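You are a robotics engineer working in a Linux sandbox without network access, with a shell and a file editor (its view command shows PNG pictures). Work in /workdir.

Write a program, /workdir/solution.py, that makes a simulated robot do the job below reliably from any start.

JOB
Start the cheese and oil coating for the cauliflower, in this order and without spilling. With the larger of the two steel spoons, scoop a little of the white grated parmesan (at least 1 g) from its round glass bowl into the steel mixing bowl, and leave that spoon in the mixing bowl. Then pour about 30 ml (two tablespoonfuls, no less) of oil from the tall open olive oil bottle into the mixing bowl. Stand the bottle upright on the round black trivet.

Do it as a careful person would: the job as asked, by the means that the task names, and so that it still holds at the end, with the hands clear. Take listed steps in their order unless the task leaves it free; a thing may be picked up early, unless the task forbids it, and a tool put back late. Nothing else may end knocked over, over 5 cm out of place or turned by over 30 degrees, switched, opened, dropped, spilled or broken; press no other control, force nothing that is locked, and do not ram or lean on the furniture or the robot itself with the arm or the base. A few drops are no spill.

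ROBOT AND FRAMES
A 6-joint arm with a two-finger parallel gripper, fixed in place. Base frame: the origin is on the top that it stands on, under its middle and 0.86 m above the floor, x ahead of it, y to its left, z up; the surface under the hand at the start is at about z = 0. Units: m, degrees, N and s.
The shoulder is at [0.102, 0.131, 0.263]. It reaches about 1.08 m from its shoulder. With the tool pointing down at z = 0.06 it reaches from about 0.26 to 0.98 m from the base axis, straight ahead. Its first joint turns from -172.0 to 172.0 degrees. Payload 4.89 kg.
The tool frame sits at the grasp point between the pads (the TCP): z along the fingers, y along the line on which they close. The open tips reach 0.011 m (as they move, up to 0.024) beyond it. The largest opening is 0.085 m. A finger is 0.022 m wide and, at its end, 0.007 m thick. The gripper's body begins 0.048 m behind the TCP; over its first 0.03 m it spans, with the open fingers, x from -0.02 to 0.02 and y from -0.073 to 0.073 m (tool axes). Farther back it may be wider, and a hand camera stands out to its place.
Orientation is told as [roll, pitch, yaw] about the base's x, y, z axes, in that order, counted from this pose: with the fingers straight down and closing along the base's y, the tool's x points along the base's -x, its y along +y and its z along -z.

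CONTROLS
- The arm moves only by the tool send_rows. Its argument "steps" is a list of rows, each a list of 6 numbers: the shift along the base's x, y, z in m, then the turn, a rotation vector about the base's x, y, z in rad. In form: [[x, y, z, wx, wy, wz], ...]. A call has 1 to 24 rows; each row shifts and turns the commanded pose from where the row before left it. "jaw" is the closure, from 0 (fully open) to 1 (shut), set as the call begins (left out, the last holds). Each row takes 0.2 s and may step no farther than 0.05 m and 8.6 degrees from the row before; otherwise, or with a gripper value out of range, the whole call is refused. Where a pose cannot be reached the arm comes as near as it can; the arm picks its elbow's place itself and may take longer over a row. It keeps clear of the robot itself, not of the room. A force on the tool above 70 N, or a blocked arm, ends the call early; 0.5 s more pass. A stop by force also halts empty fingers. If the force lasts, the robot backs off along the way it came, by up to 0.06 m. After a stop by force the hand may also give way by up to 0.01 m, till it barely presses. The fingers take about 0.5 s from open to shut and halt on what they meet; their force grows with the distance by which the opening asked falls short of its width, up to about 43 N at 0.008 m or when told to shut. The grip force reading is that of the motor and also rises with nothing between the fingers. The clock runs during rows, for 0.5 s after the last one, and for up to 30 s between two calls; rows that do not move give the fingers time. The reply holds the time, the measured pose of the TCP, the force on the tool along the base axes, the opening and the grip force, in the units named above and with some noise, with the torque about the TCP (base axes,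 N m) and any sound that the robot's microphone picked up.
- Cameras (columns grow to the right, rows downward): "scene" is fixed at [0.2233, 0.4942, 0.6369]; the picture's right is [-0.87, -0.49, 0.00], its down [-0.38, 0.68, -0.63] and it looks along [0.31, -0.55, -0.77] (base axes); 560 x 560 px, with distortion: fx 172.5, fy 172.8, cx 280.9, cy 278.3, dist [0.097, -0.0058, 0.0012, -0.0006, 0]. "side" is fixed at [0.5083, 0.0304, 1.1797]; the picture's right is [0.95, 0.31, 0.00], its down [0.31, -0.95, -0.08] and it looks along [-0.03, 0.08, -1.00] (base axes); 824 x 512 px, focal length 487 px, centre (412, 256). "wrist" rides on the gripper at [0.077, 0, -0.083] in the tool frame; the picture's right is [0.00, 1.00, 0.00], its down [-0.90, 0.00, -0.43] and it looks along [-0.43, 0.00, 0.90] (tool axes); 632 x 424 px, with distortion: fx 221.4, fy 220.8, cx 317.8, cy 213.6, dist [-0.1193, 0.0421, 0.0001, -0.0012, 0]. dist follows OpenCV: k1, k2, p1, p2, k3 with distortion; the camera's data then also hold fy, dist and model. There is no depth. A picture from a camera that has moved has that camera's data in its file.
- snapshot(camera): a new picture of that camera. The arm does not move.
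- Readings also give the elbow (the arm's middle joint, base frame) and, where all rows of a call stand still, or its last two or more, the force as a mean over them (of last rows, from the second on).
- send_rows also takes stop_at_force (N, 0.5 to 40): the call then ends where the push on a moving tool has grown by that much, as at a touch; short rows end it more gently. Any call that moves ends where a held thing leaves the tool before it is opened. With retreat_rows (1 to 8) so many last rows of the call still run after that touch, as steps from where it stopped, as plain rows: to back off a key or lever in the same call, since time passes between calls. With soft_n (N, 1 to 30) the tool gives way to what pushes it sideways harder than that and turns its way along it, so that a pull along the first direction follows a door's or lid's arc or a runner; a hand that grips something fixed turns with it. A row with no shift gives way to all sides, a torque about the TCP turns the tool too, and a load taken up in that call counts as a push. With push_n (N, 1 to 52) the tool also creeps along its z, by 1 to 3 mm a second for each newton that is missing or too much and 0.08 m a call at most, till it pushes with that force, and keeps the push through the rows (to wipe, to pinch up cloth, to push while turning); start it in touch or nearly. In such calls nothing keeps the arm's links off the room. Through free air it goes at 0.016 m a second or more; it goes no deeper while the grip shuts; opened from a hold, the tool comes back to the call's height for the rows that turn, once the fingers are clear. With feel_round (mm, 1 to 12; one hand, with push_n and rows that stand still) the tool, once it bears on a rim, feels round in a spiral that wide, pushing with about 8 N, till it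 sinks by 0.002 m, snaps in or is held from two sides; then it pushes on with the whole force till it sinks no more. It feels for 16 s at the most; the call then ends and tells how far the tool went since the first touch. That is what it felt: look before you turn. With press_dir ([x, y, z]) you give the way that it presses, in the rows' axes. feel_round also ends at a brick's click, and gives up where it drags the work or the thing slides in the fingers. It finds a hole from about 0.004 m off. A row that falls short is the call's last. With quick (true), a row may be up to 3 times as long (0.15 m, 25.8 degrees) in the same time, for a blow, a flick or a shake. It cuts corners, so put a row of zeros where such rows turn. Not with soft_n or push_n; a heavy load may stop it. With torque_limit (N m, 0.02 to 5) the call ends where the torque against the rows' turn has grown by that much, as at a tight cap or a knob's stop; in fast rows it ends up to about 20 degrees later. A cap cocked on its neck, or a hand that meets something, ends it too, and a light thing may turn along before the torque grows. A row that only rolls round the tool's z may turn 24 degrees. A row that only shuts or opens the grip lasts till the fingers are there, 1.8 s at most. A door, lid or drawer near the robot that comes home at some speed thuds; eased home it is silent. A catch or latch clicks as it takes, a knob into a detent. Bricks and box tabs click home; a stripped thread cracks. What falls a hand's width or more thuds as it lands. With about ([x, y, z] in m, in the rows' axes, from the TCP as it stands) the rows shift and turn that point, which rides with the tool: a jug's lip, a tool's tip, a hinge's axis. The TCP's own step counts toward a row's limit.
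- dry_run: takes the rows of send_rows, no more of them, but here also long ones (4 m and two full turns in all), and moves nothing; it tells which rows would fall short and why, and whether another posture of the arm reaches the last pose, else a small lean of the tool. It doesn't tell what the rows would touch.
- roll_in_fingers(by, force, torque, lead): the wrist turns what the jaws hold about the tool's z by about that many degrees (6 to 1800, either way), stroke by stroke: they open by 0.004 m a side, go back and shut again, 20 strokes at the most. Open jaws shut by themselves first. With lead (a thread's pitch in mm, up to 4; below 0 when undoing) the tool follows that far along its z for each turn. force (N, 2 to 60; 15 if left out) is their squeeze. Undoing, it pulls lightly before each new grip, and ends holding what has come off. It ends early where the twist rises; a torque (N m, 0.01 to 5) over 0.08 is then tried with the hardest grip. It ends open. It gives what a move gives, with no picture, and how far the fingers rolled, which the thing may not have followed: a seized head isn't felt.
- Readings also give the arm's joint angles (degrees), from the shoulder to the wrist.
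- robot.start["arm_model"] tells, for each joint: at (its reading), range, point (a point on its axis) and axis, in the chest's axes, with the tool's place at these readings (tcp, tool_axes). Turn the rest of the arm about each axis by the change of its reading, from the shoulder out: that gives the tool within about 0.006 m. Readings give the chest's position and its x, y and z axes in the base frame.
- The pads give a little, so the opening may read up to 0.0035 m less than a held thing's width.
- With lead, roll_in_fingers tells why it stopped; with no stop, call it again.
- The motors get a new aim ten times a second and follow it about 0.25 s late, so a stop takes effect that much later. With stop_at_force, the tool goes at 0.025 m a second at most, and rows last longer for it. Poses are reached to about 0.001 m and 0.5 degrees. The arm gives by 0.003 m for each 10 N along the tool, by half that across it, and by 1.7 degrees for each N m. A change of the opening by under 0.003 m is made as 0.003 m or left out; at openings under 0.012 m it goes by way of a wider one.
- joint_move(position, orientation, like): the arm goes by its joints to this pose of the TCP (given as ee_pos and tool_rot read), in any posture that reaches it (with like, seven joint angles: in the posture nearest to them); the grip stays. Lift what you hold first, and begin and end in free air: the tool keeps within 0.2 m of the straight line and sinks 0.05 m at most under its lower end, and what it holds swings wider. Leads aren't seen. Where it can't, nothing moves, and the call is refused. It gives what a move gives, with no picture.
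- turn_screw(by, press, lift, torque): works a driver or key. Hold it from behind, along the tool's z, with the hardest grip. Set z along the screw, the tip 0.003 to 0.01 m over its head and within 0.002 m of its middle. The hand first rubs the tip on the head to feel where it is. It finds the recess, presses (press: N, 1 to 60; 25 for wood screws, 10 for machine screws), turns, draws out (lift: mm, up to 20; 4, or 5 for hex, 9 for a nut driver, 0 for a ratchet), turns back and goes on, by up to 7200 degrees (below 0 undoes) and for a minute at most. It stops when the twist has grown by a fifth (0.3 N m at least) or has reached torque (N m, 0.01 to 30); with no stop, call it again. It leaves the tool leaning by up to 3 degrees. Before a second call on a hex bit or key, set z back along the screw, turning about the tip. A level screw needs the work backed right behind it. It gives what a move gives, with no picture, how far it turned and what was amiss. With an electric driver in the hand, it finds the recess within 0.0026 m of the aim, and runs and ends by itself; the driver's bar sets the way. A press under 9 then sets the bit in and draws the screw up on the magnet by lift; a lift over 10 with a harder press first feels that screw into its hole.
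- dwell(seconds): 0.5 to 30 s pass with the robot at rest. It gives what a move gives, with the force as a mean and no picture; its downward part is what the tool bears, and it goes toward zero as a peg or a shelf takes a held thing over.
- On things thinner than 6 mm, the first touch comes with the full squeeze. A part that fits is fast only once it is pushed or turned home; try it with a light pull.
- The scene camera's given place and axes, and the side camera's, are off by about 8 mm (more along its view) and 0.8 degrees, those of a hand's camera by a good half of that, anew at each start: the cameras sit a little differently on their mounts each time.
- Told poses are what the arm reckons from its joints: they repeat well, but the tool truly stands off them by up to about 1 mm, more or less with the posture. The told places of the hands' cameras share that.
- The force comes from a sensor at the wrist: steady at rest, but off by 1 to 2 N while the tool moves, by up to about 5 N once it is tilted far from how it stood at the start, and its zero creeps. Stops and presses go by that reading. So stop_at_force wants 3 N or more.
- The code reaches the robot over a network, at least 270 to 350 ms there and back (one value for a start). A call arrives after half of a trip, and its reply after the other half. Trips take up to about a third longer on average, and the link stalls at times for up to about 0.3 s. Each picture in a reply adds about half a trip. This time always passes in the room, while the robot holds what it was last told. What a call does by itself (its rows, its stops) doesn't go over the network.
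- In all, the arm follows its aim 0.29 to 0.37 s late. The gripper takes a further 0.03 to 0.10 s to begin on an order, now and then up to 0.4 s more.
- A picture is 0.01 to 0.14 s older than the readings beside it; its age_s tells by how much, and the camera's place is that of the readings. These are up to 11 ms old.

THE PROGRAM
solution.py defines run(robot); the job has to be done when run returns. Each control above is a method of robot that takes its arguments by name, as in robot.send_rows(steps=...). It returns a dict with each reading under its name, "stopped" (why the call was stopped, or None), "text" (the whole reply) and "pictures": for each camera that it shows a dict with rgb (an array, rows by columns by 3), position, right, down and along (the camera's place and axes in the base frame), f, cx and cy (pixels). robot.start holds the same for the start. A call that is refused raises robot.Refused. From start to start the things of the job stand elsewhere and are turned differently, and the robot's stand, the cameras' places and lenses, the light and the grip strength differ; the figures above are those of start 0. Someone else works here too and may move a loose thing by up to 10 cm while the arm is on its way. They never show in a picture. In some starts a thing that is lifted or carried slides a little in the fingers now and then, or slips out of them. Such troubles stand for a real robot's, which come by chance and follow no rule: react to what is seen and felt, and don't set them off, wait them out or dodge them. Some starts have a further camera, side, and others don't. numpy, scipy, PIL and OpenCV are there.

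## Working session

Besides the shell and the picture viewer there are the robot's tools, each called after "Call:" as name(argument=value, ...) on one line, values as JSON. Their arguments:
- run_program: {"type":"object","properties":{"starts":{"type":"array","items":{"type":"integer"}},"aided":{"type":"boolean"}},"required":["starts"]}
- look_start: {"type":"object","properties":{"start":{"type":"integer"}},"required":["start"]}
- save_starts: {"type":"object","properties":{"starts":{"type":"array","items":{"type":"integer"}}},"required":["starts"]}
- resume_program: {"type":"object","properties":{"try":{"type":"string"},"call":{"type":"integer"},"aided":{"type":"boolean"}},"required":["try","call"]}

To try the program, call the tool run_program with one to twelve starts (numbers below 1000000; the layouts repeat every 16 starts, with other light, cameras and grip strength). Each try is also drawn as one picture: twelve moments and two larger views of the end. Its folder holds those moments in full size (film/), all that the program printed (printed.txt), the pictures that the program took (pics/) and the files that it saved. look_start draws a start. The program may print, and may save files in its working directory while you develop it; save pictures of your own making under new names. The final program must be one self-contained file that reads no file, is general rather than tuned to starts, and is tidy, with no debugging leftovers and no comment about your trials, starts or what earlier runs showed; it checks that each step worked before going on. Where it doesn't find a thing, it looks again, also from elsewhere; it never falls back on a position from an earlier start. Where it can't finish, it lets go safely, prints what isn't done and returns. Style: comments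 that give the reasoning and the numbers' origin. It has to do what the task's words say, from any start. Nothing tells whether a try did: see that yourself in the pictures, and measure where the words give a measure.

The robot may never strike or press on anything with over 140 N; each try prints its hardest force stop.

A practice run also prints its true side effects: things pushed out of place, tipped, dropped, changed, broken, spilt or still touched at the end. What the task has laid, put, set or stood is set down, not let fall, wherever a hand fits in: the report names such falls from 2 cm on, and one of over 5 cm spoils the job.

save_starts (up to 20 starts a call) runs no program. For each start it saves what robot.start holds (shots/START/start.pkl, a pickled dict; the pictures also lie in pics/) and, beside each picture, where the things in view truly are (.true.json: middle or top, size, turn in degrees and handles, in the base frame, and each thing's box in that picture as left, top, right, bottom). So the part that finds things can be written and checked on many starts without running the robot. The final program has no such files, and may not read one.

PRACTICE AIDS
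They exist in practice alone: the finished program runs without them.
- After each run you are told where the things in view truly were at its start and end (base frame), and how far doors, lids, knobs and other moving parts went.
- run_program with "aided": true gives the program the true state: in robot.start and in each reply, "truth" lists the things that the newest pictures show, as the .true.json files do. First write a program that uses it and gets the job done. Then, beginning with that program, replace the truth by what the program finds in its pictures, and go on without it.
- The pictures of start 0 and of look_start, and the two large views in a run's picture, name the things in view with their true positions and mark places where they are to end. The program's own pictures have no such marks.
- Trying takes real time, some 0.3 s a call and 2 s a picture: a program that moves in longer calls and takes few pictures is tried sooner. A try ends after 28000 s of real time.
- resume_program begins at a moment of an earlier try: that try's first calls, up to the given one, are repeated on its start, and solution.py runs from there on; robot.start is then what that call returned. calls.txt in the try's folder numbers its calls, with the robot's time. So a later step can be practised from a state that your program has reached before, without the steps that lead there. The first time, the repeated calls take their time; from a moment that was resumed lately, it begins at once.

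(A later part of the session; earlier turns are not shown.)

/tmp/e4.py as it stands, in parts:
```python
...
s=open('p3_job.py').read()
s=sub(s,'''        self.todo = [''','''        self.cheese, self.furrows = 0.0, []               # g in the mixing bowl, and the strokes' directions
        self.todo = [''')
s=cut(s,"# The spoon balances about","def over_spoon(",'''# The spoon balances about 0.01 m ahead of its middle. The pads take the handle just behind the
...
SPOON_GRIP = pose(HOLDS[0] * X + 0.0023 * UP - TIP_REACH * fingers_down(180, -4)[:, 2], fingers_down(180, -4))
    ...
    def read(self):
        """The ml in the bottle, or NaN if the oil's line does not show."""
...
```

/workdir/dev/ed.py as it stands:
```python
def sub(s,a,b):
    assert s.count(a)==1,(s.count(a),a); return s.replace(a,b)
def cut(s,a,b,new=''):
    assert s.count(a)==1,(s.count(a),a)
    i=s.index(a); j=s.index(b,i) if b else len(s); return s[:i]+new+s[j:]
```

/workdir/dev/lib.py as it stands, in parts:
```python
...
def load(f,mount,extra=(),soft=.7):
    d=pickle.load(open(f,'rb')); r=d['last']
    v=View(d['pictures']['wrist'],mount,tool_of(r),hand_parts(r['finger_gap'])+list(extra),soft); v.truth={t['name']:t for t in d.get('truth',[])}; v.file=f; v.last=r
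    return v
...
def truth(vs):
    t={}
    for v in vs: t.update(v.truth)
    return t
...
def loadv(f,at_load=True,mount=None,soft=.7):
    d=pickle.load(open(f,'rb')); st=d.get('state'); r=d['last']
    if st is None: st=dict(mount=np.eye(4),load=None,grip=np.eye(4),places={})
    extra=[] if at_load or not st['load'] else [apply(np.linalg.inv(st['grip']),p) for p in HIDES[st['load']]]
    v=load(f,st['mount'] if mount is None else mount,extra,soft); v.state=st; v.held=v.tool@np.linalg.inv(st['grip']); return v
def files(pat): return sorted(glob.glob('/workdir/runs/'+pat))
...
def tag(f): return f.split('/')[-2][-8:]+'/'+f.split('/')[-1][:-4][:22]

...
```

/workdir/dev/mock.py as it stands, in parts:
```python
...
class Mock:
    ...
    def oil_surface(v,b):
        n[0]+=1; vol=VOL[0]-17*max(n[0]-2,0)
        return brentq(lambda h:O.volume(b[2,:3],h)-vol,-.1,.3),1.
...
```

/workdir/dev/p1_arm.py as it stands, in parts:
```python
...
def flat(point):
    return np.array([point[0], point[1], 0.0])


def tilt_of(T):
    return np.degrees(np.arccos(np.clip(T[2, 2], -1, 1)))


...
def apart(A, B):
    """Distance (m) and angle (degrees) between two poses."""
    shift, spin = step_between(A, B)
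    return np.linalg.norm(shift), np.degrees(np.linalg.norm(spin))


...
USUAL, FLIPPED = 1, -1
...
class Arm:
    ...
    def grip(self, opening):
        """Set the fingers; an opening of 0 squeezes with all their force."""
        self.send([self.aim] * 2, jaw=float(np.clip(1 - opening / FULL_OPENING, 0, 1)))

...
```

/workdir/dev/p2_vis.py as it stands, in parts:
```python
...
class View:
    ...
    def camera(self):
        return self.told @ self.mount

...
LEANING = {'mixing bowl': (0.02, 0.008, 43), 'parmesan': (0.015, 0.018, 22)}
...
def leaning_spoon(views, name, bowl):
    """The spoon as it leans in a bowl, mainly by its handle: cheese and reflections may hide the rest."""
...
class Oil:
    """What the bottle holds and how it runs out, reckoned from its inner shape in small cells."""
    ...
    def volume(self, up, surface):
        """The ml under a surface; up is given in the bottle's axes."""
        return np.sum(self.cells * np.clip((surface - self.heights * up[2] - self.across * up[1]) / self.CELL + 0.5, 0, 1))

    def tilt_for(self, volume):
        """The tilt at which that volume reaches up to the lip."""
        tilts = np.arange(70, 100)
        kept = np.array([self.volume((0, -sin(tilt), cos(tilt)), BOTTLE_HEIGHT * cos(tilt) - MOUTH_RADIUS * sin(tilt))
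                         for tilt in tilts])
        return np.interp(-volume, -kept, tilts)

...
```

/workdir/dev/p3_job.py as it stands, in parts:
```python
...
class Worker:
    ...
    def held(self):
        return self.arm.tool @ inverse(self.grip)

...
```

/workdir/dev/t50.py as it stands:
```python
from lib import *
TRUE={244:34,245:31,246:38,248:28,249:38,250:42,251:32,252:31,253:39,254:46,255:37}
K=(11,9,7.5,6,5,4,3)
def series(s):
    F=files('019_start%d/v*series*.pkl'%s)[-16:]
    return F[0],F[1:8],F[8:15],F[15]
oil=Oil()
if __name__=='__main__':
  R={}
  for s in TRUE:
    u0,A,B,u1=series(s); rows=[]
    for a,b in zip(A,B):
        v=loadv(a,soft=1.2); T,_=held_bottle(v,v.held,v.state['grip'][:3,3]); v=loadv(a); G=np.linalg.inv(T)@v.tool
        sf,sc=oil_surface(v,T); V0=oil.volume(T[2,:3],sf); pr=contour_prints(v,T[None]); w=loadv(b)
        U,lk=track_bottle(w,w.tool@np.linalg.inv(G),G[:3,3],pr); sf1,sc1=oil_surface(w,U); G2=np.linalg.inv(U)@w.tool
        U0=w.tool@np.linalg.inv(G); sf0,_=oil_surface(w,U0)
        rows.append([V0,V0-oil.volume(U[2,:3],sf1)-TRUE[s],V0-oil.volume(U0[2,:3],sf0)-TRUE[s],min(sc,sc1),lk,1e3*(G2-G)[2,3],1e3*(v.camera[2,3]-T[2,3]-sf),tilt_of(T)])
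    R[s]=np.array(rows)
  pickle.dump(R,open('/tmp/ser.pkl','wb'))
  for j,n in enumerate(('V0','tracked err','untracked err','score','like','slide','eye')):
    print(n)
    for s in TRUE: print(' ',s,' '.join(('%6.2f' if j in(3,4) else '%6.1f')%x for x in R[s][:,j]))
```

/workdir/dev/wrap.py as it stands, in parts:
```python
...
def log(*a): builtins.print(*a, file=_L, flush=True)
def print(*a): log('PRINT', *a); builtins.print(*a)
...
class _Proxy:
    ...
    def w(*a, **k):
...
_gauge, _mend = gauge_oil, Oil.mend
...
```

```bash
cd /workdir/dev; sed -n 250,312p p3_job.py; echo ......; sed -n '/^# ---------------------------------------------------------------- the oil/,$p' p3_job.py
```

```text
    """The tool's pose 0.1 m over its grip on a spoon that lies level at that pose's place."""
    return shifted(standing(spoon[:3, 3], azimuth_of(spoon[:3, 0])) @ SPOON_GRIP, 0.1 * UP)


def search_spoon(worker, around):
    """Find the large spoon round a place or further out. Returns the bowl that it leans in, or None.

    It is too thin to be told from other utensils in the survey's far views.
    """
    for spot in [around, around, *(around + 0.25 * heading(np.arange(0, 360, 60)))]:
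        worker.places.pop('spoon', None)
        try:
            view = worker.look_at(spot, 0.18, DOWNWARD, pose(spot + 0.25 * UP, worker.arm.aim[:3, :3]), heights=(0.32, 0.38))
            guesses = [(None, *hit) for hit in lying_spoons([view], spot, 0.25)[:2] if hit[1] > 0.4]
            for bowl in LEANING:
                if np.linalg.norm(worker.place(bowl) - spot) < 0.2:
                    guess, score = leaning_spoon([view], bowl, worker.place(bowl))
                    if score > 0.7 * LEANS:
                        guesses.append((bowl, guess, 2 * score))
            for bowl, guess, _ in ranked(guesses):
                views = []
                for side in (1, -1):          # from both sides of the handle, which gives its height
                    near = shifted(over_spoon(guess), side * 0.08 * flat(guess[:3, 1]))
                    views.append(worker.look_at(guess[:3, 3], SPOON_TIP[0], DOWNWARD, near, views))
                spoon, score = leaning_spoon(views, bowl, worker.place(bowl)) if bowl else spoon_in_space(views, guess, view)
                if score > (LEANS if bowl else LIES):
                    worker.places['spoon'] = spoon
                    return bowl
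        except NoRoom:
            continue
    raise Trouble('the large spoon was not found')


def gauge_spoon(worker):
    """Measure in the last picture how the spoon sits in the pads, and return the length of the heap on it.

    To scoop, its tip must be known to a few millimetres, which it is only while it sits as it was taken.
    """
    view = worker.view_of_load(softness=1.2)  # so near, its edge is broad and mottled
    spoon, score = held_spoon(view, view.tool @ inverse(worker.first_grip), view.tool @ inverse(worker.grip), PADS)
    if score < HELD:
        raise Mishap('the spoon is not seen in the fingers')
    worker.grip, heap = inverse(spoon) @ view.tool, heap_on(view, spoon)
    if 'cheese into the bowl' in worker.todo and heap < 0.7 * SPOONFUL and apart(worker.grip, worker.first_grip)[1] > 8:
        raise Mishap('the spoon has turned in the fingers')
    return heap


def pick_spoon(worker):
    arm, spoon = worker.arm, worker.places['spoon']
    roll = Rotation.from_matrix(spoon[:3, :3]).as_euler('ZYX', degrees=True)[2]
    grip = moves(np.array([[0, 0, 0, 0, 0, -roll]]), PADS)[0] @ SPOON_GRIP        # a roll stays in the pads

    def descent(twist):
        """The last joint has a gap in its range; the closing fingers undo a small twist."""
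        grasp = all_moves(azimuth=twist, pivot=apply(spoon, PADS))[0] @ spoon @ grip
        return line(shifted(grasp, 0.085 * UP), grasp)

    twist = worker.choose((0, 6, -6, 12, -12, 18, -18), descent, lambda twist: abs(twist) / 100,
                          without=['spoon', 'mixing bowl'], floor=-1)
    worker.travel(descent(twist)[0])
    if spoon[2, 3] < 0.01:                    # in a bowl, too little of it shows for this check
        spoon, score = fit_spoon([worker.look()], spoon, [0.001, 0.001, 0, 0.7, 0, 0])
......
# ---------------------------------------------------------------- the oil

# The pads take the bottle at its middle of mass, so that it does not twist in them; they can bear
# it 20 mm off. With the fingers dipped, the wrist clears the mixing bowl.
GRIP_HEIGHT, SLIDE = 0.12, 0.02
FOOT_HEIGHT = 0.135                           # while pouring: the lower knuckle then clears the clutter
SAFE_TILT = 74                                # oil that reaches the shoulder begins to run at 80 degrees
SETTLE = 0.6                                  # s till the oil lies still
WANTED, LEAST = 34.5, 32.0                    # ml: 30, and a margin for the measure's error


def search_bottle(worker):
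    """Views from the left, the right and the middle give the bottle's place and how it is turned."""
    for attempt in range(3):
        views, radial = [], azimuth_of(worker.place('bottle') - SHOULDER)
        for aside in (40, -40, 0):
            for share, distance in product((1, 0.75, 0.5, 0.25), (0.43 + 0.05 * attempt, 0.5 + 0.05 * attempt)):
                axes = fingers_level(radial + share * aside, 50 - CAMERA_LEAN)
                sight = cos(50) * heading(radial + share * aside) - sin(50) * UP
                T = pose(worker.place('bottle') + 0.1 * UP - distance * sight - axes @ CAMERA, axes)
                if worker.room([T]) > 0.025 and worker.route(T):
                    worker.travel(T)
                    views.append(worker.look())
                    break
        bottle, score = find_bottle(views, worker.place('bottle'), SEARCH + 0.06 * attempt) if views else (None, 0)
        if score > FINDERS['bottle'][1]:
            on_trivet = np.linalg.norm(bottle[:3, 3] - worker.place('trivet')) < TRIVET_RADIUS
            worker.places['bottle'] = shifted(bottle, on_trivet * TRIVET_HEIGHT * UP)
            return
    raise Trouble('no upright bottle was found')


def measure_bottle(worker):
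    """Measure how the bottle sits in the pads. Tells whether it shows there, and is fit to be carried on."""
    worker.look()
    view = worker.view_of_load(softness=1.2)
    bottle, score = held_bottle(view, worker.held(), worker.grip[:3, 3])
    worker.grip = inverse(bottle) @ view.tool
    return score > STANDS and abs(worker.grip[2, 3] - GRIP_HEIGHT) < SLIDE


def check_bottle(worker):
    if not measure_bottle(worker):
        raise Mishap('the bottle has slid in the fingers')


def bottle_grip(short=0.0, dip=10):
    """The held bottle's x axis is taken along the fingers, as its four faces are alike in shape."""
    return pose(GRIP_HEIGHT * UP - short * X, fingers_level(0, dip))


def approach(worker, option):
    """The tool's way to the bottle, from 0.15 m off, and on up with it."""
    face, askew, short, dip = option
    grasp = worker.places['bottle'] @ pose(np.zeros(3), turn(UP, face + askew)) @ bottle_grip(short, dip)
    back = -flat(grasp[:3, 2])
    return [shifted(grasp, 0.11 * UP + 0.15 * back), *line(shifted(grasp, 0.03 * UP + 0.085 * back), grasp, 4),
            shifted(grasp, 0.02 * UP), shifted(grasp, 0.11 * UP + 0.03 * back)]


def plan_grip(worker):
    """Which face the hand comes to, how far askew, how far short of the axis it stops, and its dip.

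    The last three help at the edge of the arm's reach; the closing pads then turn the bottle square.
    """
    options = [(face, askew, short, dip) for face in (0, 90, 180, 270) for askew in range(-28, 29, 7)
               for short, dip in ((0, 10), (0.012, 10), (0.012, 0))]
    return worker.choose(options, lambda option: approach(worker, option),
                         lambda option: abs(option[1]) / 700 + option[2] - option[3] / 500, without=['bottle'])


def take_bottle(worker):
    arm, option = worker.arm, plan_grip(worker)
    for stage in (0, 1):                      # it may be moved meanwhile, so the hand looks twice as it nears
        worker.travel(approach(worker, option)[stage])
        bottle, score = fit_bottle([worker.look()], worker.places['bottle'], [0.002, 0.002, 0, 1, 0, 0])
        if score < STANDS:
            raise Mishap('the bottle is no longer where it stood')
        worker.places['bottle'] = bottle
    _, *path, raised, lifted = approach(worker, option)
    arm.go(path, speed=0.06)
    worker.take('bottle', bottle_grip(*option[2:]), 0.055, 0.066)
    arm.go([raised], speed=0.03)
    check_bottle(worker)
    arm.go([lifted], speed=0.08)
    check_bottle(worker)


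def holding_bottle(worker, foot, azimuth, roll=0.0):
    """The tool's pose with the bottle's foot there, the fingers along the azimuth, rolled about them."""
    return pose(foot, turn(UP, azimuth) @ turn(X, roll)) @ worker.grip


def tilting(worker, way, tilts):
    """Tool poses that roll the bottle about its foot's height, the mouth staying over the bowl.

    The stream carries on a little, so the mouth stays 10 mm short of the middle.
    """
    azimuth, side, higher = way
    return [holding_bottle(worker, worker.place('mixing bowl') + (FOOT_HEIGHT + higher) * UP
                           + (BOTTLE_HEIGHT + 0.01) * sin(tilt) * heading(azimuth + 90 * side), azimuth, side * tilt)
            for tilt in tilts]


def plan_pour(worker):
    """The way to tilt: the fingers' azimuth, the side, and how much higher it must be to clear the spoon."""
    radial = azimuth_of(worker.place('mixing bowl') - SHOULDER)
    ways = [(radial + by, side, higher) for by in range(-80, 81, 8) for side in (-1, 1) for higher in (0, 0.04)]
    return worker.choose(ways, lambda way: tilting(worker, way, range(0, 91, 10)),
                         lambda way: 1.5e-4 * abs(way[0] - radial) + 0.7 * way[2], floor=0)


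def space_for_oil(worker):
    """Balls round all that taking the bottle and pouring will sweep, planned ahead on a copy of the worker."""
    ahead = copy(worker)
    ahead.arm, ahead.load = copy(worker.arm), None
    ahead.arm.posture, ahead.arm.gap = FLIPPED, FULL_OPENING
    ahead.route = lambda goal, onward: True   # the way there depends on where the arm will then be
    ahead.places = {name: T for name, T in worker.places.items() if name != 'spoon'}
    balls = [np.zeros((1, 4))]
    with suppress(NoRoom):                    # closer looks may still show a way
        balls.append(ahead.swept(approach(ahead, plan_grip(ahead))))
    ahead.load, ahead.grip = 'bottle', bottle_grip()
    with suppress(NoRoom):
        balls.append(ahead.swept(tilting(ahead, plan_pour(ahead), range(0, 91, 10))))
    return np.vstack(balls)


def come_to_pour(worker):
    """Carry the bottle over the mixing bowl, and return the way to tilt it."""
    before = worker.place('mixing bowl')
    worker.locate('mixing bowl', tilting(worker, plan_pour(worker), [0])[0])
    if np.linalg.norm(worker.place('mixing bowl') - before) > 0.015:      # then the spoon has moved with it
        worker.places['spoon'] = leaning_spoon([worker.view], 'mixing bowl', worker.place('mixing bowl'))[0]
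    way = plan_pour(worker)
    worker.travel(tilting(worker, way, [0])[0])
    return way


def gauge_oil(worker, oil, prints=None):
    """The ml in the tilted bottle. Given the prints of an earlier gauging, its error is the same as then."""
    worker.arm.rest(SETTLE)
    if prints is None:
        check_bottle(worker)
    else:
        worker.look()
    view = worker.view_of_load()
    if prints is not None:
        worker.grip = inverse(track_bottle(view, worker.held(), worker.grip[:3, 3], prints)[0]) @ view.tool
    surface, score = oil_surface(view, worker.held())
    if score < OIL_SHOWS:
        raise Mishap("the oil's surface does not show")
    return oil.volume(worker.held()[2, :3], surface)


def pour_portions(worker, way, oil):
    """Pour in portions and gauge after each, always in one pose, 5 degrees short of where the flow begins."""
    arm = worker.arm
    arm.go(tilting(worker, way, np.linspace(0, SAFE_TILT, 10)), speed=0.15, spin=25)
    start = oil.tilt_for(gauge_oil(worker, oil), 0) - 5
    arm.go(tilting(worker, way, np.linspace(SAFE_TILT, start, 3)), spin=6)
    ready, volume = arm.aim, gauge_oil(worker, oil)
    prints = contour_prints(worker.view_of_load(), worker.held()[None])
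    for _ in range(ATTEMPTS):
        if oil.poured >= LEAST or not worker.still_there('mixing bowl'):
            return
        # One call times the flow exactly. Tilting in and out adds 0.5 s to its rows of standing still.
        still = int(np.clip(round((oil.seconds_for(min(WANTED - oil.poured, 20)) - 0.5) / 0.2), 0, 14))
        ramp = [blend(ready, tilting(worker, way, [oil.tilt_for(volume, oil.HEAD)])[0], share) for share in (0.15, 0.4, 0.7, 0.9, 1)]
        expected = oil.portion_in(0.2 * still + 0.5)
        oil.poured += expected                # this stands if the gauging comes to nothing
        if not arm.send(ramp + ramp[-1:] * still + ramp[-2::-1] + [ready]):
            raise Trouble('the arm did not follow the pour')
        before, volume = volume, gauge_oil(worker, oil, prints)
        oil.mend(before - volume, expected)
        if abs(worker.grip[2, 3] - GRIP_HEIGHT) > SLIDE and oil.poured < LEAST:
            raise Mishap('the bottle has slid in the fingers')


def pour(worker, oil):
    arm = worker.arm
    for _ in range(3):
        way = come_to_pour(worker)
        try:
            pour_portions(worker, way, oil)
        finally:                              # whatever happened, the bottle comes upright
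            arm.holding = False
            arm.go(tilting(worker, way, np.linspace(tilt_of(worker.held()), 0, 10)), speed=0.15, spin=25)
            arm.holding = True
        if oil.poured >= LEAST:
            return
    raise Trouble(f'only {oil.poured:.0f} ml of oil ran out')


def set_down(worker, down):
    """Lower the held thing to that tool pose till it bears, then open. Tells whether anything bore it."""
    arm = worker.arm
    if apart(arm.aim, down)[0] > 0.06:
        worker.travel(shifted(down, 0.08 * UP))
    arm.go([shifted(down, 0.012 * UP)], speed=0.08)
    if arm.follow([shifted(down, -0.008 * UP)], speed=0.012, stop_at_force=5):
        return False
    worker.let_go(FULL_OPENING)
    return True


def back_off(worker):
    """Draw the open fingers away from the bottle."""
    arm = worker.arm
    arm.grip(FULL_OPENING)
    arm.go([shifted(arm.aim, 0.03 * UP - 0.085 * flat(arm.aim[:3, 2]))], speed=0.06)


def set_on_trivet(worker):
    def descent(azimuth):
        down = holding_bottle(worker, worker.place('trivet') + TRIVET_HEIGHT * UP, azimuth)
        return line(shifted(down, 0.08 * UP), down) + [shifted(down, 0.03 * UP - 0.085 * heading(azimuth))]

    def plan():
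        radial = azimuth_of(worker.place('trivet') - SHOULDER)
        return descent(worker.choose(radial + np.arange(-50, 51, 10), descent, lambda azimuth: 1e-4 * abs(azimuth - radial),
                                     floor=-1))

    for _ in range(3):
        worker.locate('trivet', plan()[0])
        check_bottle(worker)
        if set_down(worker, plan()[-2]):
            break
        worker.arm.go([shifted(worker.arm.aim, 0.09 * UP)], speed=0.08)
    else:
        raise Trouble('the bottle does not meet the trivet')
    back_off(worker)
    stands = fit_bottle([worker.look()], worker.places['bottle'], [0.002, 0.002, 0.002, 1, 0, 0])[1] > STANDS
    aim = worker.arm.aim
    worker.locate('trivet', aim, [fingers_level(azimuth_of(aim[:3, 2]), dip) for dip in (10, 25, 40)])
    if not stands or np.linalg.norm(worker.place('bottle') - worker.place('trivet')) > TRIVET_RADIUS - 0.045:
        raise Mishap('the bottle does not stand wholly on the trivet')


def add_oil(worker):
    arm, oil = worker.arm, Oil()
    arm.grip(FULL_OPENING)
    radial = azimuth_of(worker.place('bottle') - SHOULDER)
    worker.travel(pose(0.55 * heading(radial) + 0.45 * UP, fingers_down(radial)))
    arm.change_posture(pose(0.62 * heading(radial) + 0.47 * UP, fingers_level(radial, 20)), FLIPPED)
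    for _ in range(ATTEMPTS):
        try:
            if worker.load:                   # it has slid: stand it where it stood, to take it anew
                measure_bottle(worker)
                set_down(worker, worker.homes['bottle'] @ worker.grip)
                back_off(worker)
            search_bottle(worker)
            take_bottle(worker)
            if oil.poured < LEAST:
                pour(worker, oil)
            worker.done('oil into the bowl')
            set_on_trivet(worker)
            return worker.done('bottle on the trivet')
        except Mishap as mishap:
            print('Trying again:', mishap)
            if not worker.still_holds():
                back_off(worker)
    raise Trouble('the bottle keeps getting away')


def give_up(worker):
    """Put what is held back where it was taken from, or else straight down, and lift the hand clear."""
    arm = worker.arm
    if not worker.still_holds():
        return
    with suppress(Trouble):
        if worker.load == 'spoon':
            lay_spoon(worker)
        else:
            set_down(worker, worker.homes['bottle'] @ worker.grip)
    if worker.load:
        arm.holding = False
        arm.follow([shifted(arm.aim, -arm.aim[2, 3] * UP)], speed=0.025, stop_at_force=4)
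        worker.let_go(min(arm.gap + 0.024, FULL_OPENING))
    arm.go([shifted(arm.aim, 0.02 * UP - 0.085 * arm.aim[:3, 2])], speed=0.06)


def run(robot):
    worker = Worker(robot)
    try:
        worker.survey()
        add_cheese(worker)
        add_oil(worker)
    except (Trouble, robot.Refused) as trouble:
        print(f"Stopped: {trouble}. Not done: {', '.join(worker.todo)}.")
        try:
            give_up(worker)
        except (Trouble, robot.Refused) as trouble:
            print(f'The hand could not be cleared: {trouble}.')
```

```bash
cd /workdir/dev; cat wrap.py mock.py mocks.sh mk.sh
```

```text
# ---- DEV WRAPPER
import builtins, pickle, sys as _sys, time as _time, warnings, traceback as _tb
warnings.filterwarnings('ignore')
np.set_printoptions(precision=4, suppress=True, linewidth=200)
_L = open('log.txt', 'w'); _T0 = _time.time()
def log(*a): builtins.print(*a, file=_L, flush=True)
def print(*a): log('PRINT', *a); builtins.print(*a)
def _who():
    f = _sys._getframe(2); names = []
    while f: names.append(f.f_code.co_name); f = f.f_back
    return [n for n in names if n not in ('g', 'look', 'send', 'follow', 'go', 'w', 'look_at', '_run_code', 'rest', 'measure_bottle', 'run', '<module>')][:2]
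_NAMES = {'mixing bowl': 'small mixing bowl', 'parmesan': 'parmesan bowl', 'trivet': 'trivet', 'bottle': 'olive oil bottle', 'spoon': 'spoon', 'cauliflower': 'cauliflower'}
class _Proxy:
    def __init__(s, r): s._r = r; s.start = r.start; s.Refused = r.Refused; s.n = 0; s.last = r.start; s.truth = {}; s._t(r.start); pickle.dump(dict(r.start, last={a: b for a, b in r.start.items() if a not in ('pictures', 'truth')}), open('v000_start.pkl', 'wb'))
    def _t(s, rep):
        for t in rep.get('truth', []):
            o = s.truth.get(t['name'])
            if o and t['name'] in ('small mixing bowl', 'parmesan bowl', 'trivet', 'cauliflower') and np.linalg.norm(np.subtract(o['centre'], t['centre'])) > 0.002: log('   !!MOVED', t['name'], o['centre'], t['centre'])
            s.truth[t['name']] = t
    def __getattr__(s, name):
        f = getattr(s._r, name)
        def g(**k):
            s.n += 1; who = _who()
            try: rep = f(**k)
            except s._r.Refused as e:
                log('#%d %s REFUSED %s' % (s.n, name, e)); raise
            s._t(rep)
            if name == 'snapshot':
                d = dict(rep); d['last'] = {a: b for a, b in s.last.items() if a not in ('pictures', 'truth')}
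                d['state'] = dict(mount=WORKER.mount.copy(), load=WORKER.load, grip=WORKER.grip.copy(), places=dict(WORKER.places))
                pickle.dump(d, open('v%03d_%s.pkl' % (s.n, '-'.join(who)), 'wb')); log('#%d snap %s' % (s.n, who))
            elif name == 'dry_run':
                if 'would fall short' in rep: log('#%d DRY %s %s' % (s.n, who, rep['text'][:200].replace('\n', ' ')))
            elif 'ee_pos' in rep:
                s.last = rep
                log('#%d %s %s%s t=%.1f real=%d p=%s q=%s F=%s gap=%s %s %s' % (s.n, who[0], name[:5], len(k['steps']) if 'steps' in k else '', rep['time'], _time.time() - _T0, rep['ee_pos'], [int(x) for x in rep['joint angles']], rep.get('mean force', rep['force']), rep['finger_gap'], rep['stopped'] or '', rep.get('sound', '')))
            return rep
        return g
def _vs(name, T):
    t = PROXY.truth.get(_NAMES[name])
    if not t: return str(T[:3, 3])
    c = apply(T, np.array([0, 0, t['size'][2] / 2]))
    e = Rotation.from_matrix(T[:3, :3]).as_euler('ZYX', degrees=True)
    return '%s err=%s yaw %.0f/%s pitch,roll %.0f,%.0f/%s' % (np.round(T[:3, 3], 3), np.round(1000 * (c - t['centre'])).astype(int), e[0], t.get('yaw'), e[1], e[2], t.get('tilt'))
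_depth = [0]
def _spy(f, name, label):
    def w(*a, **k):
        t = _time.process_time(); _depth[0] += 1
        try: r = f(*a, **k)
        finally: _depth[0] -= 1
        if _depth[0] == 0:
            if name is None: log('   ', label, np.round(r, 4))
            else:
                for T, sc in (r[:2] if isinstance(r, list) else [r]): log('   ', label, '%.2f' % sc, _vs(a[1] if name == 'RIM' else name, T), 'cpu %.1f' % (_time.process_time() - t))
        return r
    return w
for _n in list(FINDERS): FINDERS[_n] = (_spy(FINDERS[_n][0], _n, 'find ' + _n), FINDERS[_n][1])
for _f, _n in (('fit_spoon', 'spoon'), ('fit_bottle', 'bottle'), ('find_bottle', 'bottle'), ('lying_spoons', 'spoon'), ('leaning_spoon', 'spoon'), ('find_cauliflower', 'cauliflower'), ('oil_surface', None), ('held_bottle', 'bottle'), ('track_bottle', 'bottle'), ('heap_on', None), ('calibrate', None), ('held_spoon', 'spoon'), ('spoon_in_space', 'spoon'), ('fit_rim', 'RIM')):
    if _f in globals(): globals()[_f] = _spy(globals()[_f], _n, _f)
_init, _choose = Worker.__init__, Worker.choose
def _init2(s, robot):
    global WORKER
    WORKER = s; _init(s, robot)
def _choose2(s, options, path_of, *a, **r):
    o = _choose(s, options, path_of, *a, **r); log('    choose', o, 'room %.3f' % s.room(path_of(o), **{k: v for k, v in r.items() if k != 'cost'})); return o
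Worker.__init__, Worker.choose = _init2, _choose2
_gauge, _mend = gauge_oil, Oil.mend
def gauge_oil(w, oil, prints=None):
    v = _gauge(w, oil, prints); log('    VOLUME %.1f tilt %.2f grip %s' % (v, tilt_of(w.held()), np.round(w.grip[:3, 3] * 1000, 1))); return v
def _mend2(s, m, e):
    _mend(s, m, e); log('    PORTION measured %.1f expected %.1f poured %.1f clinging %.1f' % (m, e, s.poured, s.clinging))
Oil.mend = _mend2
import os as _os
START = int(_os.getcwd().split('start')[-1].split('/')[0] or 0) if 'start' in _os.getcwd() else 0
#EXTRA
_run = run
def run(robot):
    global PROXY
    PROXY = _Proxy(robot)
    try: _run(PROXY)
    except Exception: log(_tb.format_exc()); raise
    log('mount', WORKER.mount[:3, 3] * 1000)
"""kinematic mock: tests planning only"""
from lib import *
import traceback
exec(open('/workdir/dev/p3_job.py').read())
LAY=pickle.load(open('/workdir/dev/layouts.pkl','rb'))
PIC=pickle.load(open(sorted(glob.glob(DIRS[0]+'/v*survey.pkl'))[0],'rb'))['pictures']['wrist']
NAMES={'mixing bowl':'small mixing bowl','parmesan':'parmesan bowl','trivet':'trivet','bottle':'olive oil bottle','spoon':'spoon','cauliflower':'cauliflower'}
class Mock:
    class Refused(Exception): pass
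    def __init__(s):
        s.T=pose([.5128,-.004,.3993],TOOL_AT_ZERO); s.post=USUAL; s.gap=.085; s.t=0; s.n=0; s.minroom=(9,''); s.start=s.rep(); s.start['pictures']=s.snapshot()['pictures']
    def rep(s):
        q=joints_for(s.T,s.post)
        if q is None: print('   NOIK at end',s.T[:3,3]); q=s.q
        s.q=q
        return dict(ee_pos=s.T[:3,3].tolist(),tool_rot=Rotation.from_matrix(s.T[:3,:3]@TOOL_AT_ZERO.T).as_euler('xyz',degrees=True).tolist(),finger_gap=s.gap,stopped=None,time=s.t,**{'joint angles':np.insert(q,2,0),'mean force':[0,0,0]})
    def send_rows(s,steps,jaw=None,**k):
        assert 1<=len(steps)<=24,len(steps)
        if jaw is not None: s.gap=(1-jaw)*.085 if jaw<1 else (.008 if s.post==USUAL else .061)
        for r in steps:
            r=np.array(r); assert np.linalg.norm(r[:3])<=.05 and np.degrees(np.linalg.norm(r[3:]))<=8.6,r
            s.T=pose(s.T[:3,3]+r[:3],Rotation.from_rotvec(r[3:]).as_matrix()@s.T[:3,:3])
            if joints_for(s.T,s.post) is None: print('   noik',s.T[:3,3])
        s.t+=.2*len(steps)+.9; s.n+=1
        return dict(s.rep(),stopped='touch' if k.get('stop_at_force')==5 else None)
    def dry_run(s,steps):
        assert 1<=len(steps)<=24
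        a=np.array(steps); assert np.linalg.norm(a[:,:3],axis=1).sum()<4 and np.linalg.norm(a[:,3:],axis=1).sum()<4*np.pi
        s.t+=.35; return {}
    def dwell(s,seconds): s.t+=seconds+.8; return s.rep()
    def joint_move(s,position,orientation,like):
        s.T=pose(position,Rotation.from_euler('xyz',orientation,degrees=True).as_matrix()@TOOL_AT_ZERO); s.post=USUAL if like[5]>0 else FLIPPED; s.t+=5; return s.rep()
    def snapshot(s,camera=None):
        R=s.T[:3,:3]; p=dict(PIC); a=CAMERA_LEAN; s.t+=.6
        p.update(position=apply(s.T,CAMERA),right=R@Y,down=R@[-cos(a),0,-sin(a)],along=R@[-sin(a),0,cos(a)])
        return {'pictures':{'wrist':p}}
def setup(L,rng=None):
    global calibrate,find_cauliflower,lying_spoons,fit_spoon,fit_bottle,find_bottle,held_bottle,track_bottle,oil_surface,heap_on,TR,LEVEL,held_spoon,spoon_in_space,leaning_spoon,fit_rim
    TR={n:standing(L[m]['centre'],L[m].get('yaw',0)) for n,m in NAMES.items()}
    if rng is not None:
        for _ in range(100):
            n=rng.choice(list(NAMES)[:5]); P=shifted(TR[n],rng.uniform(.04,.1)*heading(rng.uniform(0,360)))
            if all(np.linalg.norm(P[:3,3]-TR[o][:3,3])>SIZES[n][0]+SIZES[o][0]+.01 for o in TR if o!=n) and np.linalg.norm(P[:3,3])>.24+SIZES[n][0]: TR[n]=P; print('  moved',n,P[:2,3]); break
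    calibrate=lambda v,m:500
    for n in FINDERS: FINDERS[n]=((lambda n:lambda v,c,h:(TR[n],1.))(n),FINDERS[n][1])
    find_bottle=FINDERS['bottle'][0]
    find_cauliflower=lambda v,c,h:(TR['cauliflower'],1); lying_spoons=lambda v,c,h:[(TR['spoon'],1)]
    fit_spoon=fit_bottle=lambda v,s,*a,**k:(s,1.); held_bottle=lambda v,l,p:(l,1.); track_bottle=lambda v,l,p,r:(l,1.); heap_on=lambda v,s:.02 if tilt_of(s)<30 else 0; held_spoon=lambda v,t,l,p:(l,1.); spoon_in_space=lambda v,g,f:(g,1.); fit_rim=lambda v,n,c,**k:(standing(c),1.); leaning_spoon=lambda v,n,c:(W.places.get('spoon',TR['spoon']),float('spoon' in W.places))
    from scipy.optimize import brentq
    O=Oil(); VOL=[float(np.random.default_rng(0).uniform(380,510))]; n=[0]
    def oil_surface(v,b):
        n[0]+=1; vol=VOL[0]-17*max(n[0]-2,0)
        return brentq(lambda h:O.volume(b[2,:3],h)-vol,-.1,.3),1.
_choose,_travel,_vant=Worker.choose,Worker.travel,Worker.look_at
OUT=[]
def choose(s,options,path_of,cost=lambda o:0,**r):
    try: o=_choose(s,options,path_of,cost,**r)
    except NoRoom:
        G=sorted(((s.room(path_of(o),**r),o) for o in options),key=lambda x:-x[0])[:3]
        for g,o in G:
            path=path_of(o)
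            if g==-1: _print('     unreachable'); break
            B=np.vstack([np.vstack([links(joints_for(T,s.arm.posture))[1],carried(T,hand_balls(s.arm.gap))]+([carried(T@inverse(s.grip),WRAPS[s.load])] if s.load else [])) for T in path]); n=len(B)//len(path)
            P=s.posts(r.get('without',())); C=[(min(clearance(b[None],[p],-9) for b in B),p) for p in P]; c,p=min(C,key=lambda x:x[0]); i=np.argmin([clearance(b[None],[p],-9) for b in B])
            _print('     best',np.round(o,2),'%.3f'%g,'post',np.round(p,2),'%.3f'%c,'step %d ball %d'%(i//n,i%n),'fence %.3f'%np.min(s.fence-B[:,:3]@FENCE_SIDES.T-B[:,3:]),'floor %.3f'%np.min(B[:,2]-B[:,3]))
        raise
    OUT.append('%s%s:%d'%(sys._getframe(2).f_code.co_name[:5],(np.round(o).astype(int) if np.size(o)<2 else ','.join('%.2g'%x if abs(x)<1 else '%d'%x for x in o)),1000*s.room(path_of(o),**r))); return o
def travel(s,g):
    global W
    W=s; p=s.route(g); gap=s.room(p) if p else -9
    if gap<.02: OUT.append('T(%s)%d'%(sys._getframe(1).f_code.co_name[:7],1000*gap))
    _travel(s,g)
def vant(s,c,r,att,near,*a,**k):
    v=_vant(s,c,r,att,near,*a,**k); OUT.append('v%d/%d'%tuple(np.array(apart(s.arm.aim,near))*[100,1])); return v
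Worker.choose,Worker.travel,Worker.look_at=choose,travel,vant
_print=print
if __name__=='__main__':
    seed=(int(sys.argv[1]) or None) if len(sys.argv)>1 else None
    rng=None if seed is None else np.random.default_rng(seed)
    for k,L in enumerate(LAY):
        if len(sys.argv)>2 and k%2!=int(sys.argv[2]): continue
        setup(L,rng)
        if len(sys.argv)>3 and str(100+k) not in sys.argv[3]: continue
        m=Mock(); OUT.clear(); t0=time.time()
        def print(*a):
            if 'ml of oil' not in str(a[0]): _print(*a)
        try: run(m)
        except Exception: traceback.print_exc(); break
        _print(100+k,'t=%d n=%d cpu=%d'%(m.t,m.n,time.time()-t0),' '.join(o for i,o in enumerate(OUT) if o[0]!='v' and o not in OUT[:i] and (o[0]=='T' or int(o.split(':')[1])<25 or '0.04' in o)),flush=True)
export OMP_NUM_THREADS=1
for s in "$@"; do (timeout 250 python3 mock.py $s 0 > /tmp/m0.txt 2>&1 & timeout 250 python3 mock.py $s 1 > /tmp/m1.txt 2>&1; wait); cat /tmp/m0.txt /tmp/m1.txt > /tmp/mock_$s.txt; done
#!/bin/bash
# ./mk.sh final | ./mk.sh [extra.py]
cd /workdir/dev
if [ "$1" = final ]; then cat p1_arm.py p2_vis.py p3_job.py > ../solution.py
else cat p1_arm.py p2_vis.py p3_job.py > ../solution.py; sed "/^#EXTRA/r ${1:-/dev/null}" wrap.py >> ../solution.py; fi
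python3 -m py_compile ../solution.py && wc -l ../solution.py
```

```bash
cd /workdir/dev; python3 - <<'EOF'
s=open('/tmp/e4.py').read()
s=s.replace("""s=sub(s,'''        self.todo = [''','''        self.cheese, self.furrows = 0.0, []               # g in the mixing bowl, and the strokes' directions
        self.todo = [''')""","""s=sub(s,'''        self.todo = ['cheese''','''        self.cheese, self.furrows = 0.0, []               # g in the mixing bowl, and the strokes' directions
        self.todo = ['cheese''')""")
open('/tmp/e4.py','w').write(s)
EOF
PYTHONPATH=. python3 /tmp/e4.py && echo applied; grep -n "PADS\|SPOONFUL\|SETTLE\|gauge_oil" p3_job.py; python3 - <<'EOF'
s=open('wrap.py').read()
from ed import *
s=cut(s,"_gauge, _mend = gauge_oil","import os as _os",'''_gread, _mend, _gspoon, _tip = Gauge.read, Oil.mend, gauge_spoon, tip_out
def _gread2(s):
    v = _gread(s); log('    VOLUME %.1f tilt %.2f grip %s' % (v, tilt_of(s.worker.held()), np.round(s.worker.grip[:3, 3] * 1000, 1))); return v
def _mend2(s, m, e, t):
    _mend(s, m, e, t); log('    PORTION measured %.1f expected %.1f poured %.1f clinging %.1f' % (m, e, s.poured, s.clinging))
def gauge_spoon(w):
    g = _gspoon(w); d, a = apart(w.grip, SPOON_GRIP); log('    GRAMS %.2f off %.1f mm %.1f deg' % (g, 1000 * d, a)); return g
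def tip_out(w):
    a = _tip(w); log('    CHEESE %.2f' % w.cheese); return a
Oil.mend, Gauge.read = _mend2, _gread2
''')
open('wrap.py','w').write(s)
s=open('mock.py').read()
s=sub(s,"heap_on=lambda v,s:.02 if tilt_of(s)<30 else 0","heap_on=lambda v,s:(.017 if len(W.furrows)>TRIPS[0] else 0) if tilt_of(s)<30 else TRIPS.__setitem__(0,len(W.furrows)) or 0")
s=sub(s,"    calibrate=lambda v,m:500\n","    calibrate=lambda v,m:500; TRIPS=[0]\n")
s=cut(s,"    def oil_surface(v,b):","_choose,_travel",'''    def oil_surface(v,b,last=None):
        n[0]+=1; vol=.84*VOL[0]-[0,19,33,38,44,50][max(n[0]-2,0)//3]
        return brentq(lambda h:O.volume(b[2,:3],h)-vol,-.1,.3),1.
''')
s=sub(s,"k.get('stop_at_force')==5 else","k.get('stop_at_force')==5 and s.post==FLIPPED else")
open('mock.py','w').write(s)
EOF
bash mocks.sh 0; cut -c1-220 /tmp/mock_0.txt
```

```text
applied
100 t=289 n=80 cpu=10 bring120,0:24 bring110,-35:23 T(look_at)-9000
102 t=289 n=79 cpu=10 bring120,0:24 bring110,-35:23 T(look_at)-9000
104 t=284 n=80 cpu=10 
106 t=277 n=78 cpu=9 bring80,0:21 bring70,-35:21 T(look_at)-9000
108 t=297 n=81 cpu=10 bring280,0:14 T(look_at)-9000
110 t=291 n=82 cpu=10 
112 t=288 n=78 cpu=9 bring120,0:24 bring110,-35:23
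114 t=285 n=78 cpu=10 
101 t=290 n=79 cpu=9 bring120,0:24 bring110,-35:23 T(look_at)-9000
103 t=293 n=82 cpu=10 
105 t=312 n=84 cpu=11 
107 t=290 n=83 cpu=10 
109 t=281 n=78 cpu=9 
111 t=286 n=78 cpu=9 bring120,0:24 bring110,-35:23 T(look_at)-9000
113 t=293 n=81 cpu=9 bring80,0:21 bring70,-35:21 T(look_at)-9000
115 t=290 n=81 cpu=10 
```

```bash
cd /workdir/dev; cat lib.py; echo ----; cat t41.py; echo ----; cat t44.py; echo ----; cat t54.py; ls ../runs | cut -c1-3 | sort | uniq -c | tail -8
```

```text
import pickle,glob,sys,time,warnings,os
warnings.filterwarnings('ignore')
exec(open('/workdir/dev/p1_arm.py').read()+open('/workdir/dev/p2_vis.py').read())
np.set_printoptions(precision=4, suppress=True, linewidth=200)
sys.path.insert(0,'/workdir/dev'); from mos import mosaic
def tool_of(r): return pose(r['ee_pos'],Rotation.from_euler('xyz', r['tool_rot'], degrees=True).as_matrix() @ TOOL_AT_ZERO)
def load(f,mount,extra=(),soft=.7):
    d=pickle.load(open(f,'rb')); r=d['last']
    v=View(d['pictures']['wrist'],mount,tool_of(r),hand_parts(r['finger_gap'])+list(extra),soft); v.truth={t['name']:t for t in d.get('truth',[])}; v.file=f; v.last=r
    return v
def views(d,tag,mount): return [load(f,mount) for f in sorted(glob.glob(d+'/v*_'+tag+'.pkl'))]
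def truth(vs):
    t={}
    for v in vs: t.update(v.truth)
    return t
DIRS=sorted(glob.glob('/workdir/runs/01[23]_start*'))
def mount_of(d):
    f=d+'/mount.npy'
    if not os.path.exists(f):
        m=np.eye(4); calibrate(views(d,'survey',m),m); np.save(f,m)
    return np.load(f)
def bgr(v): return v.rgb[:,:,::-1].astype(np.uint8).copy()
def show(ims,cols,sc=1,names=None): cv2.imwrite('/workdir/pics/m.png',mosaic(ims,cols,sc,names))
def dots(im,px,col=(0,0,255),sc=1):
    for p in px.reshape(-1,2): cv2.circle(im,(int((p[0]+.5)*sc*16-8),int((p[1]+.5)*sc*16-8)),12,col,-1,cv2.LINE_AA,4)
    return im
def loadv(f,at_load=True,mount=None,soft=.7):
    d=pickle.load(open(f,'rb')); st=d.get('state'); r=d['last']
    if st is None: st=dict(mount=np.eye(4),load=None,grip=np.eye(4),places={})
    extra=[] if at_load or not st['load'] else [apply(np.linalg.inv(st['grip']),p) for p in HIDES[st['load']]]
    v=load(f,st['mount'] if mount is None else mount,extra,soft); v.state=st; v.held=v.tool@np.linalg.inv(st['grip']); return v
def files(pat): return sorted(glob.glob('/workdir/runs/'+pat))
def crop(v,x0,x1,y0,y1,sc,marks=()):
    im=cv2.resize(bgr(v)[y0:y1,x0:x1],None,fx=sc,fy=sc,interpolation=cv2.INTER_CUBIC)
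    for px,col in marks: dots(im,px-[x0,y0],col,sc)
    return im
def tag(f): return f.split('/')[-2][-8:]+'/'+f.split('/')[-1][:-4][:22]

def serr(T,v,name='spoon'):
    t=v.truth.get(name)
    if not t: return '-'
    e=Rotation.from_matrix(T[:3,:3]).as_euler('ZYX',degrees=True)
    return 'err%s ypr %.0f,%.0f,%.0f/%s,%s'%(np.round(1e3*(apply(T,np.array([0,0,t['size'][2]/2 if name!='spoon' else .009]))-t['centre'])).astype(int),*e,t.get('yaw'),t.get('tilt'))
----
from lib import *
def heap2(view, spoon, k=1.5,pc=30):
    places = np.arange(0.04, 0.094, 0.001)
    halves = np.minimum(0.75 * np.interp(places, *SPOON_EDGE.T[:2]), 0.013)
    points = np.array([on_spoon(along) + 0.003 * UP + np.linspace(-half, half, 15)[:, None] * Y for along, half in zip(places, halves)])
    bright = read(view.rgb, view.pixels(apply(spoon, points))).min(-1)
    steel = np.percentile(bright[:20], pc)
    return np.sum((bright > k * steel).mean(1) > 0.75), steel, np.percentile(bright[-12:],50)
C='/tmp/hs.pkl'
if not os.path.exists(C):
  R=[]
  for f in files('01[78]_start*/v*scoop*.pkl')+files('01[78]_start*/v*leave_in*.pkl'):
    v=loadv(f,soft=1.2)
    if v.state['load']!='spoon': continue
    T,sc=held_spoon(v,v.held,v.held,on_spoon(-.012)); R.append((f,T,sc))
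  pickle.dump(R,open(C,'wb'))
R=pickle.load(open(C,'rb'))
def rect(v,T):
    g=np.stack(np.meshgrid(np.arange(.03,.1,.0008),np.arange(-.024,.024,.0008),indexing='ij'),-1)
    P=np.concatenate([g,np.full(g.shape[:2]+(1,),.016)],-1)[::-1,::-1]
    return read(v.rgb,v.pixels(apply(T,P)))[:,:,::-1].astype(np.uint8).copy()
o=[]
for f,T,sc in R:
    v=loadv(f); h,st,ch=heap2(v,T); o.append((h,int(1e3*heap_on(v,T)),st,ch,rect(v,T)))
o.sort(key=lambda x:x[0]); print(len(o), sum(x[0]==0 and x[1]==0 for x in o))
o=[x for x in o if x[0] or x[1]]+[x for x in o if x[0]==0 and x[1]==0][::3]
show([x[4] for x in o],22,1,['%d/%d'%x[:2] for x in o])
----
from lib import *
sets=[('017_start231',59),('017_start231',84),('017_start231',133),('017_start228',143),('017_start229',66),('017_start230',87)]
ims=[]
for d,n in sets:
    fs=[f for f in files(d+'/v*search_spoon*') if int(f.split('/')[-1][1:4])>=n][:2]
    vs=[loadv(f) for f in fs]; t=vs[0].truth['spoon']; name='mixing bowl' if t['tilt']>30 else 'parmesan'
    bowl=flat(vs[0].state['places'][name][:3,3])
    T,sc=leaning_spoon(vs,name,bowl)
    h,b=(outline_score(vs,placed(T[None],p))[0] for p in (SPOON_HANDLE,SPOON_BOWL)); ar=outline_score(vs,placed(T[None],ROUND_SPOON[ROUND_SPOON[:,0,0]<-.02]))[0]
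    print(d,n,'%.2f h %.2f b %.2f ar %.2f'%(sc,h,b,ar),serr(T,vs[0]))
    for v in vs:
        c=v.pixels(np.array([[t['centre']]]))[0,0].astype(int); x0=int(np.clip(c[0]-110,0,412)); y0=int(np.clip(c[1]-110,0,204))
        ims.append(crop(v,x0,x0+220,y0,y0+220,1.5,[(v.pixels(apply(T,SPOON[::4,0])[None]),(0,0,255))]))
show(ims,4)
----
from t50 import *
from scipy.ndimage import maximum_filter1d
C='/tmp/flat.pkl'
if not os.path.exists(C):
  D=[]
  for s in TRUE:
    u0,A,B,u1=series(s)
    g=[f for f in files('019_start%d/v*check_bottle-gauge*'%s) if f<A[0]][-1]
    v=loadv(g,soft=1.2); T,_=held_bottle(v,v.held,v.state['grip'][:3,3]); D.append((s,'74',g,T))
    v=loadv(A[1],soft=1.2); T,_=held_bottle(v,v.held,v.state['grip'][:3,3]); G=np.linalg.inv(T)@v.tool
    for k,(a,b) in enumerate(zip(A[:3],B[:3])):
        v=loadv(a); T=v.tool@np.linalg.inv(G); pr=contour_prints(v,T[None]); w=loadv(b)
        U,lk=track_bottle(w,w.tool@np.linalg.inv(G),G[:3,3],pr); D+=[(s,'A%d'%k,a,T),(s,'B%d'%k,b,U)]
  pickle.dump(D,open(C,'wb'))
D=pickle.load(open(C,'rb'))
def surf2(view,bottle,wf=.6):
    up, heights = bottle[2, :3], np.arange(LABEL_TOP + 0.004, 0.2, 0.001)
    surfaces = heights.mean() * up[2] + np.arange(-0.024, 0.012, 0.00002)
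    def line(side,heights,width):
        across = (surfaces[:, None] - up[2] * heights) / up[1]
        deep = side*bottle_hollow(heights, across)
        wall = np.stack(np.broadcast_arrays(deep, across - deep * up[0] / up[1], heights), -1)
        rise = gaussian_filter1d(read(view.grey, view.pixels(apply(bottle, wall))), width, axis=0, order=1)
        return np.tanh(5*width * rise) * (np.abs(deep) > 0.015)
    near=line(-1,heights,12).mean(1); far=maximum_filter1d(np.abs(line(1,heights-.01,25)).mean(1),101)
    i=np.argmax(near+wf*far); i=max(i-50,0)+np.argmax(near[max(i-50,0):i+50]); t=near+wf*far; o=np.abs(np.arange(len(t))-i)>125
    return surfaces[i],near[i],far[i],t[i]-t[o].max()
if __name__=='__main__':
  for s in TRUE:
    out=[];V={}
    for _,n,f,T in [d for d in D if d[0]==s]:
        sf,a,b,m=surf2(loadv(f),T); V[n]=oil.volume(T[2,:3],sf); out.append('%3.0f %2.0f/%2.0f/%2.0f'%(V[n],100*a,100*b,100*m))
    e=[.84*(V['A%d'%k]-V['B%d'%k])-TRUE[s] for k in range(3)]
    print(s,' | '.join(out),np.round(e),'%.1f'%np.mean(e))
      8 012
      8 013
      4 014
     12 015
      1 016
     12 017
     12 018
     12 019
```

```bash
cd /workdir/dev; cat > t60.py <<'EOF'
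from lib import *
# oil_surface on the flat data
exec(open('t50.py').read().split('if __name__')[0].replace('from lib import *',''))
D=pickle.load(open('/tmp/flat.pkl','rb')); O=Oil()
for s in TRUE:
    V={};S={};SC=[]
    for _,n,f,T in [d for d in D if d[0]==s]:
        last=S.get('A'+n[1]) if n[0]=='B' else None
        S[n],sc=oil_surface(loadv(f),T,last); V[n]=O.volume(T[2,:3],S[n]); SC.append(int(100*sc))
    e=[V['A%d'%k]-V['B%d'%k]-TRUE[s] for k in range(3)]
    print(s,'V74 %.0f A %s'%(V['74'],np.round([V['A%d'%k] for k in range(3)])),SC,np.round(e),'%.1f'%np.median(e), 'onset %.1f'%O.tilt_for(V['74']-45))
EOF
timeout 500 python3 t60.py 2>&1 | tail -14
cat > t61.py <<'EOF'
from lib import *
# leaning score: true and false cases in all single-view search pictures, final checks
T_=[];F_=[];FIN=[]
for f in files('01[78]_start*/v*search_spoon*.pkl')[::2]:
    v=loadv(f); t=v.truth.get('spoon')
    if not t: continue
    for name in LEANING:
        bowl=flat(v.state['places'][name][:3,3])
        if np.linalg.norm(flat(v.camera[:3,3])-bowl)>.25: continue
        T,sc=leaning_spoon([v],name,bowl)
        inside=t['tilt']>17 and np.linalg.norm(flat(np.array(t['centre']))-bowl)<.09 and t['centre'][2]>.03
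        (T_ if inside else F_).append((round(float(sc),2),name[0],tag(f)[5:13]))
print('true',sorted(T_)); print('false',sorted(F_)[::-1][:12],len(F_))
for f in files('01[78]_start*/v*locate-leave*.pkl'):
    v=loadv(f); t=v.truth.get('spoon'); b=v.truth.get('small mixing bowl')
    if not t or not b: continue
    T,sc=leaning_spoon([v],'mixing bowl',flat(np.array(b['centre']))); FIN.append((round(float(sc),2),t['tilt']))
print('final',sorted(FIN))
EOF
timeout 560 python3 t61.py
```

```text
244 V74 354 A [356. 355. 356.] [86, 85, 53, 81, 66, 81, 78] [ 1.  1. -0.] 0.5 onset 84.7
245 V74 356 A [353. 354. 356.] [74, 67, 43, 74, 57, 74, 65] [ 1.  0. -0.] 0.1 onset 84.6
246 V74 321 A [322. 318. 321.] [85, 84, 65, 85, 71, 78, 82] [-1. -1. -3.] -1.3 onset 85.8
248 V74 293 A [295. 298. 300.] [58, 75, 61, 81, 69, 91, 81] [6. 8. 0.] 5.7 onset 86.7
249 V74 294 A [296. 296. 295.] [53, 54, 34, 66, 54, 69, 62] [-3. -3. -6.] -3.2 onset 86.7
250 V74 357 A [354. 356. 356.] [79, 81, 51, 79, 70, 74, 71] [-2.  3. -1.] -0.7 onset 84.6
251 V74 354 A [354. 353. 353.] [77, 74, 71, 74, 77, 68, 80] [ 1. -0. -2.] -0.0 onset 84.7
252 V74 385 A [376. 376. 381.] [75, 72, 53, 72, 52, 68, 51] [5. 1. 7.] 5.4 onset 83.7
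253 V74 298 A [296. 296. 299.] [40, 37, 9, 50, 8, 59, 36] [-25. -22.  -6.] -21.8 onset 86.6
254 V74 344 A [345. 344. 345.] [63, 70, 64, 74, 65, 81, 86] [ -2.  -5. -24.] -5.4 onset 85.0
255 V74 301 A [299. 300. 298.] [48, 50, 36, 60, 45, 67, 59] [-1.  5. -0.] -0.0 onset 86.5
true [(0.56, 'm', '230/v087'), (0.65, 'p', '229/v066')]
false [(0.76, 'p', '228/v143'), (0.68, 'p', '231/v099'), (0.67, 'p', '231/v146'), (0.6, 'p', '231/v074'), (0.56, 'p', '231/v105'), (0.56, 'p', '231/v080'), (0.49, 'm', '230/v031'), (0.48, 'p', '231/v133'), (0.47, 'm', '239/v328'), (0.45, 'm', '233/v032'), (0.44, 'p', '231/v087'), (0.44, 'p', '231/v059')] 82
final [(0.48, 43), (0.73, 37), (0.73, 37)]
```

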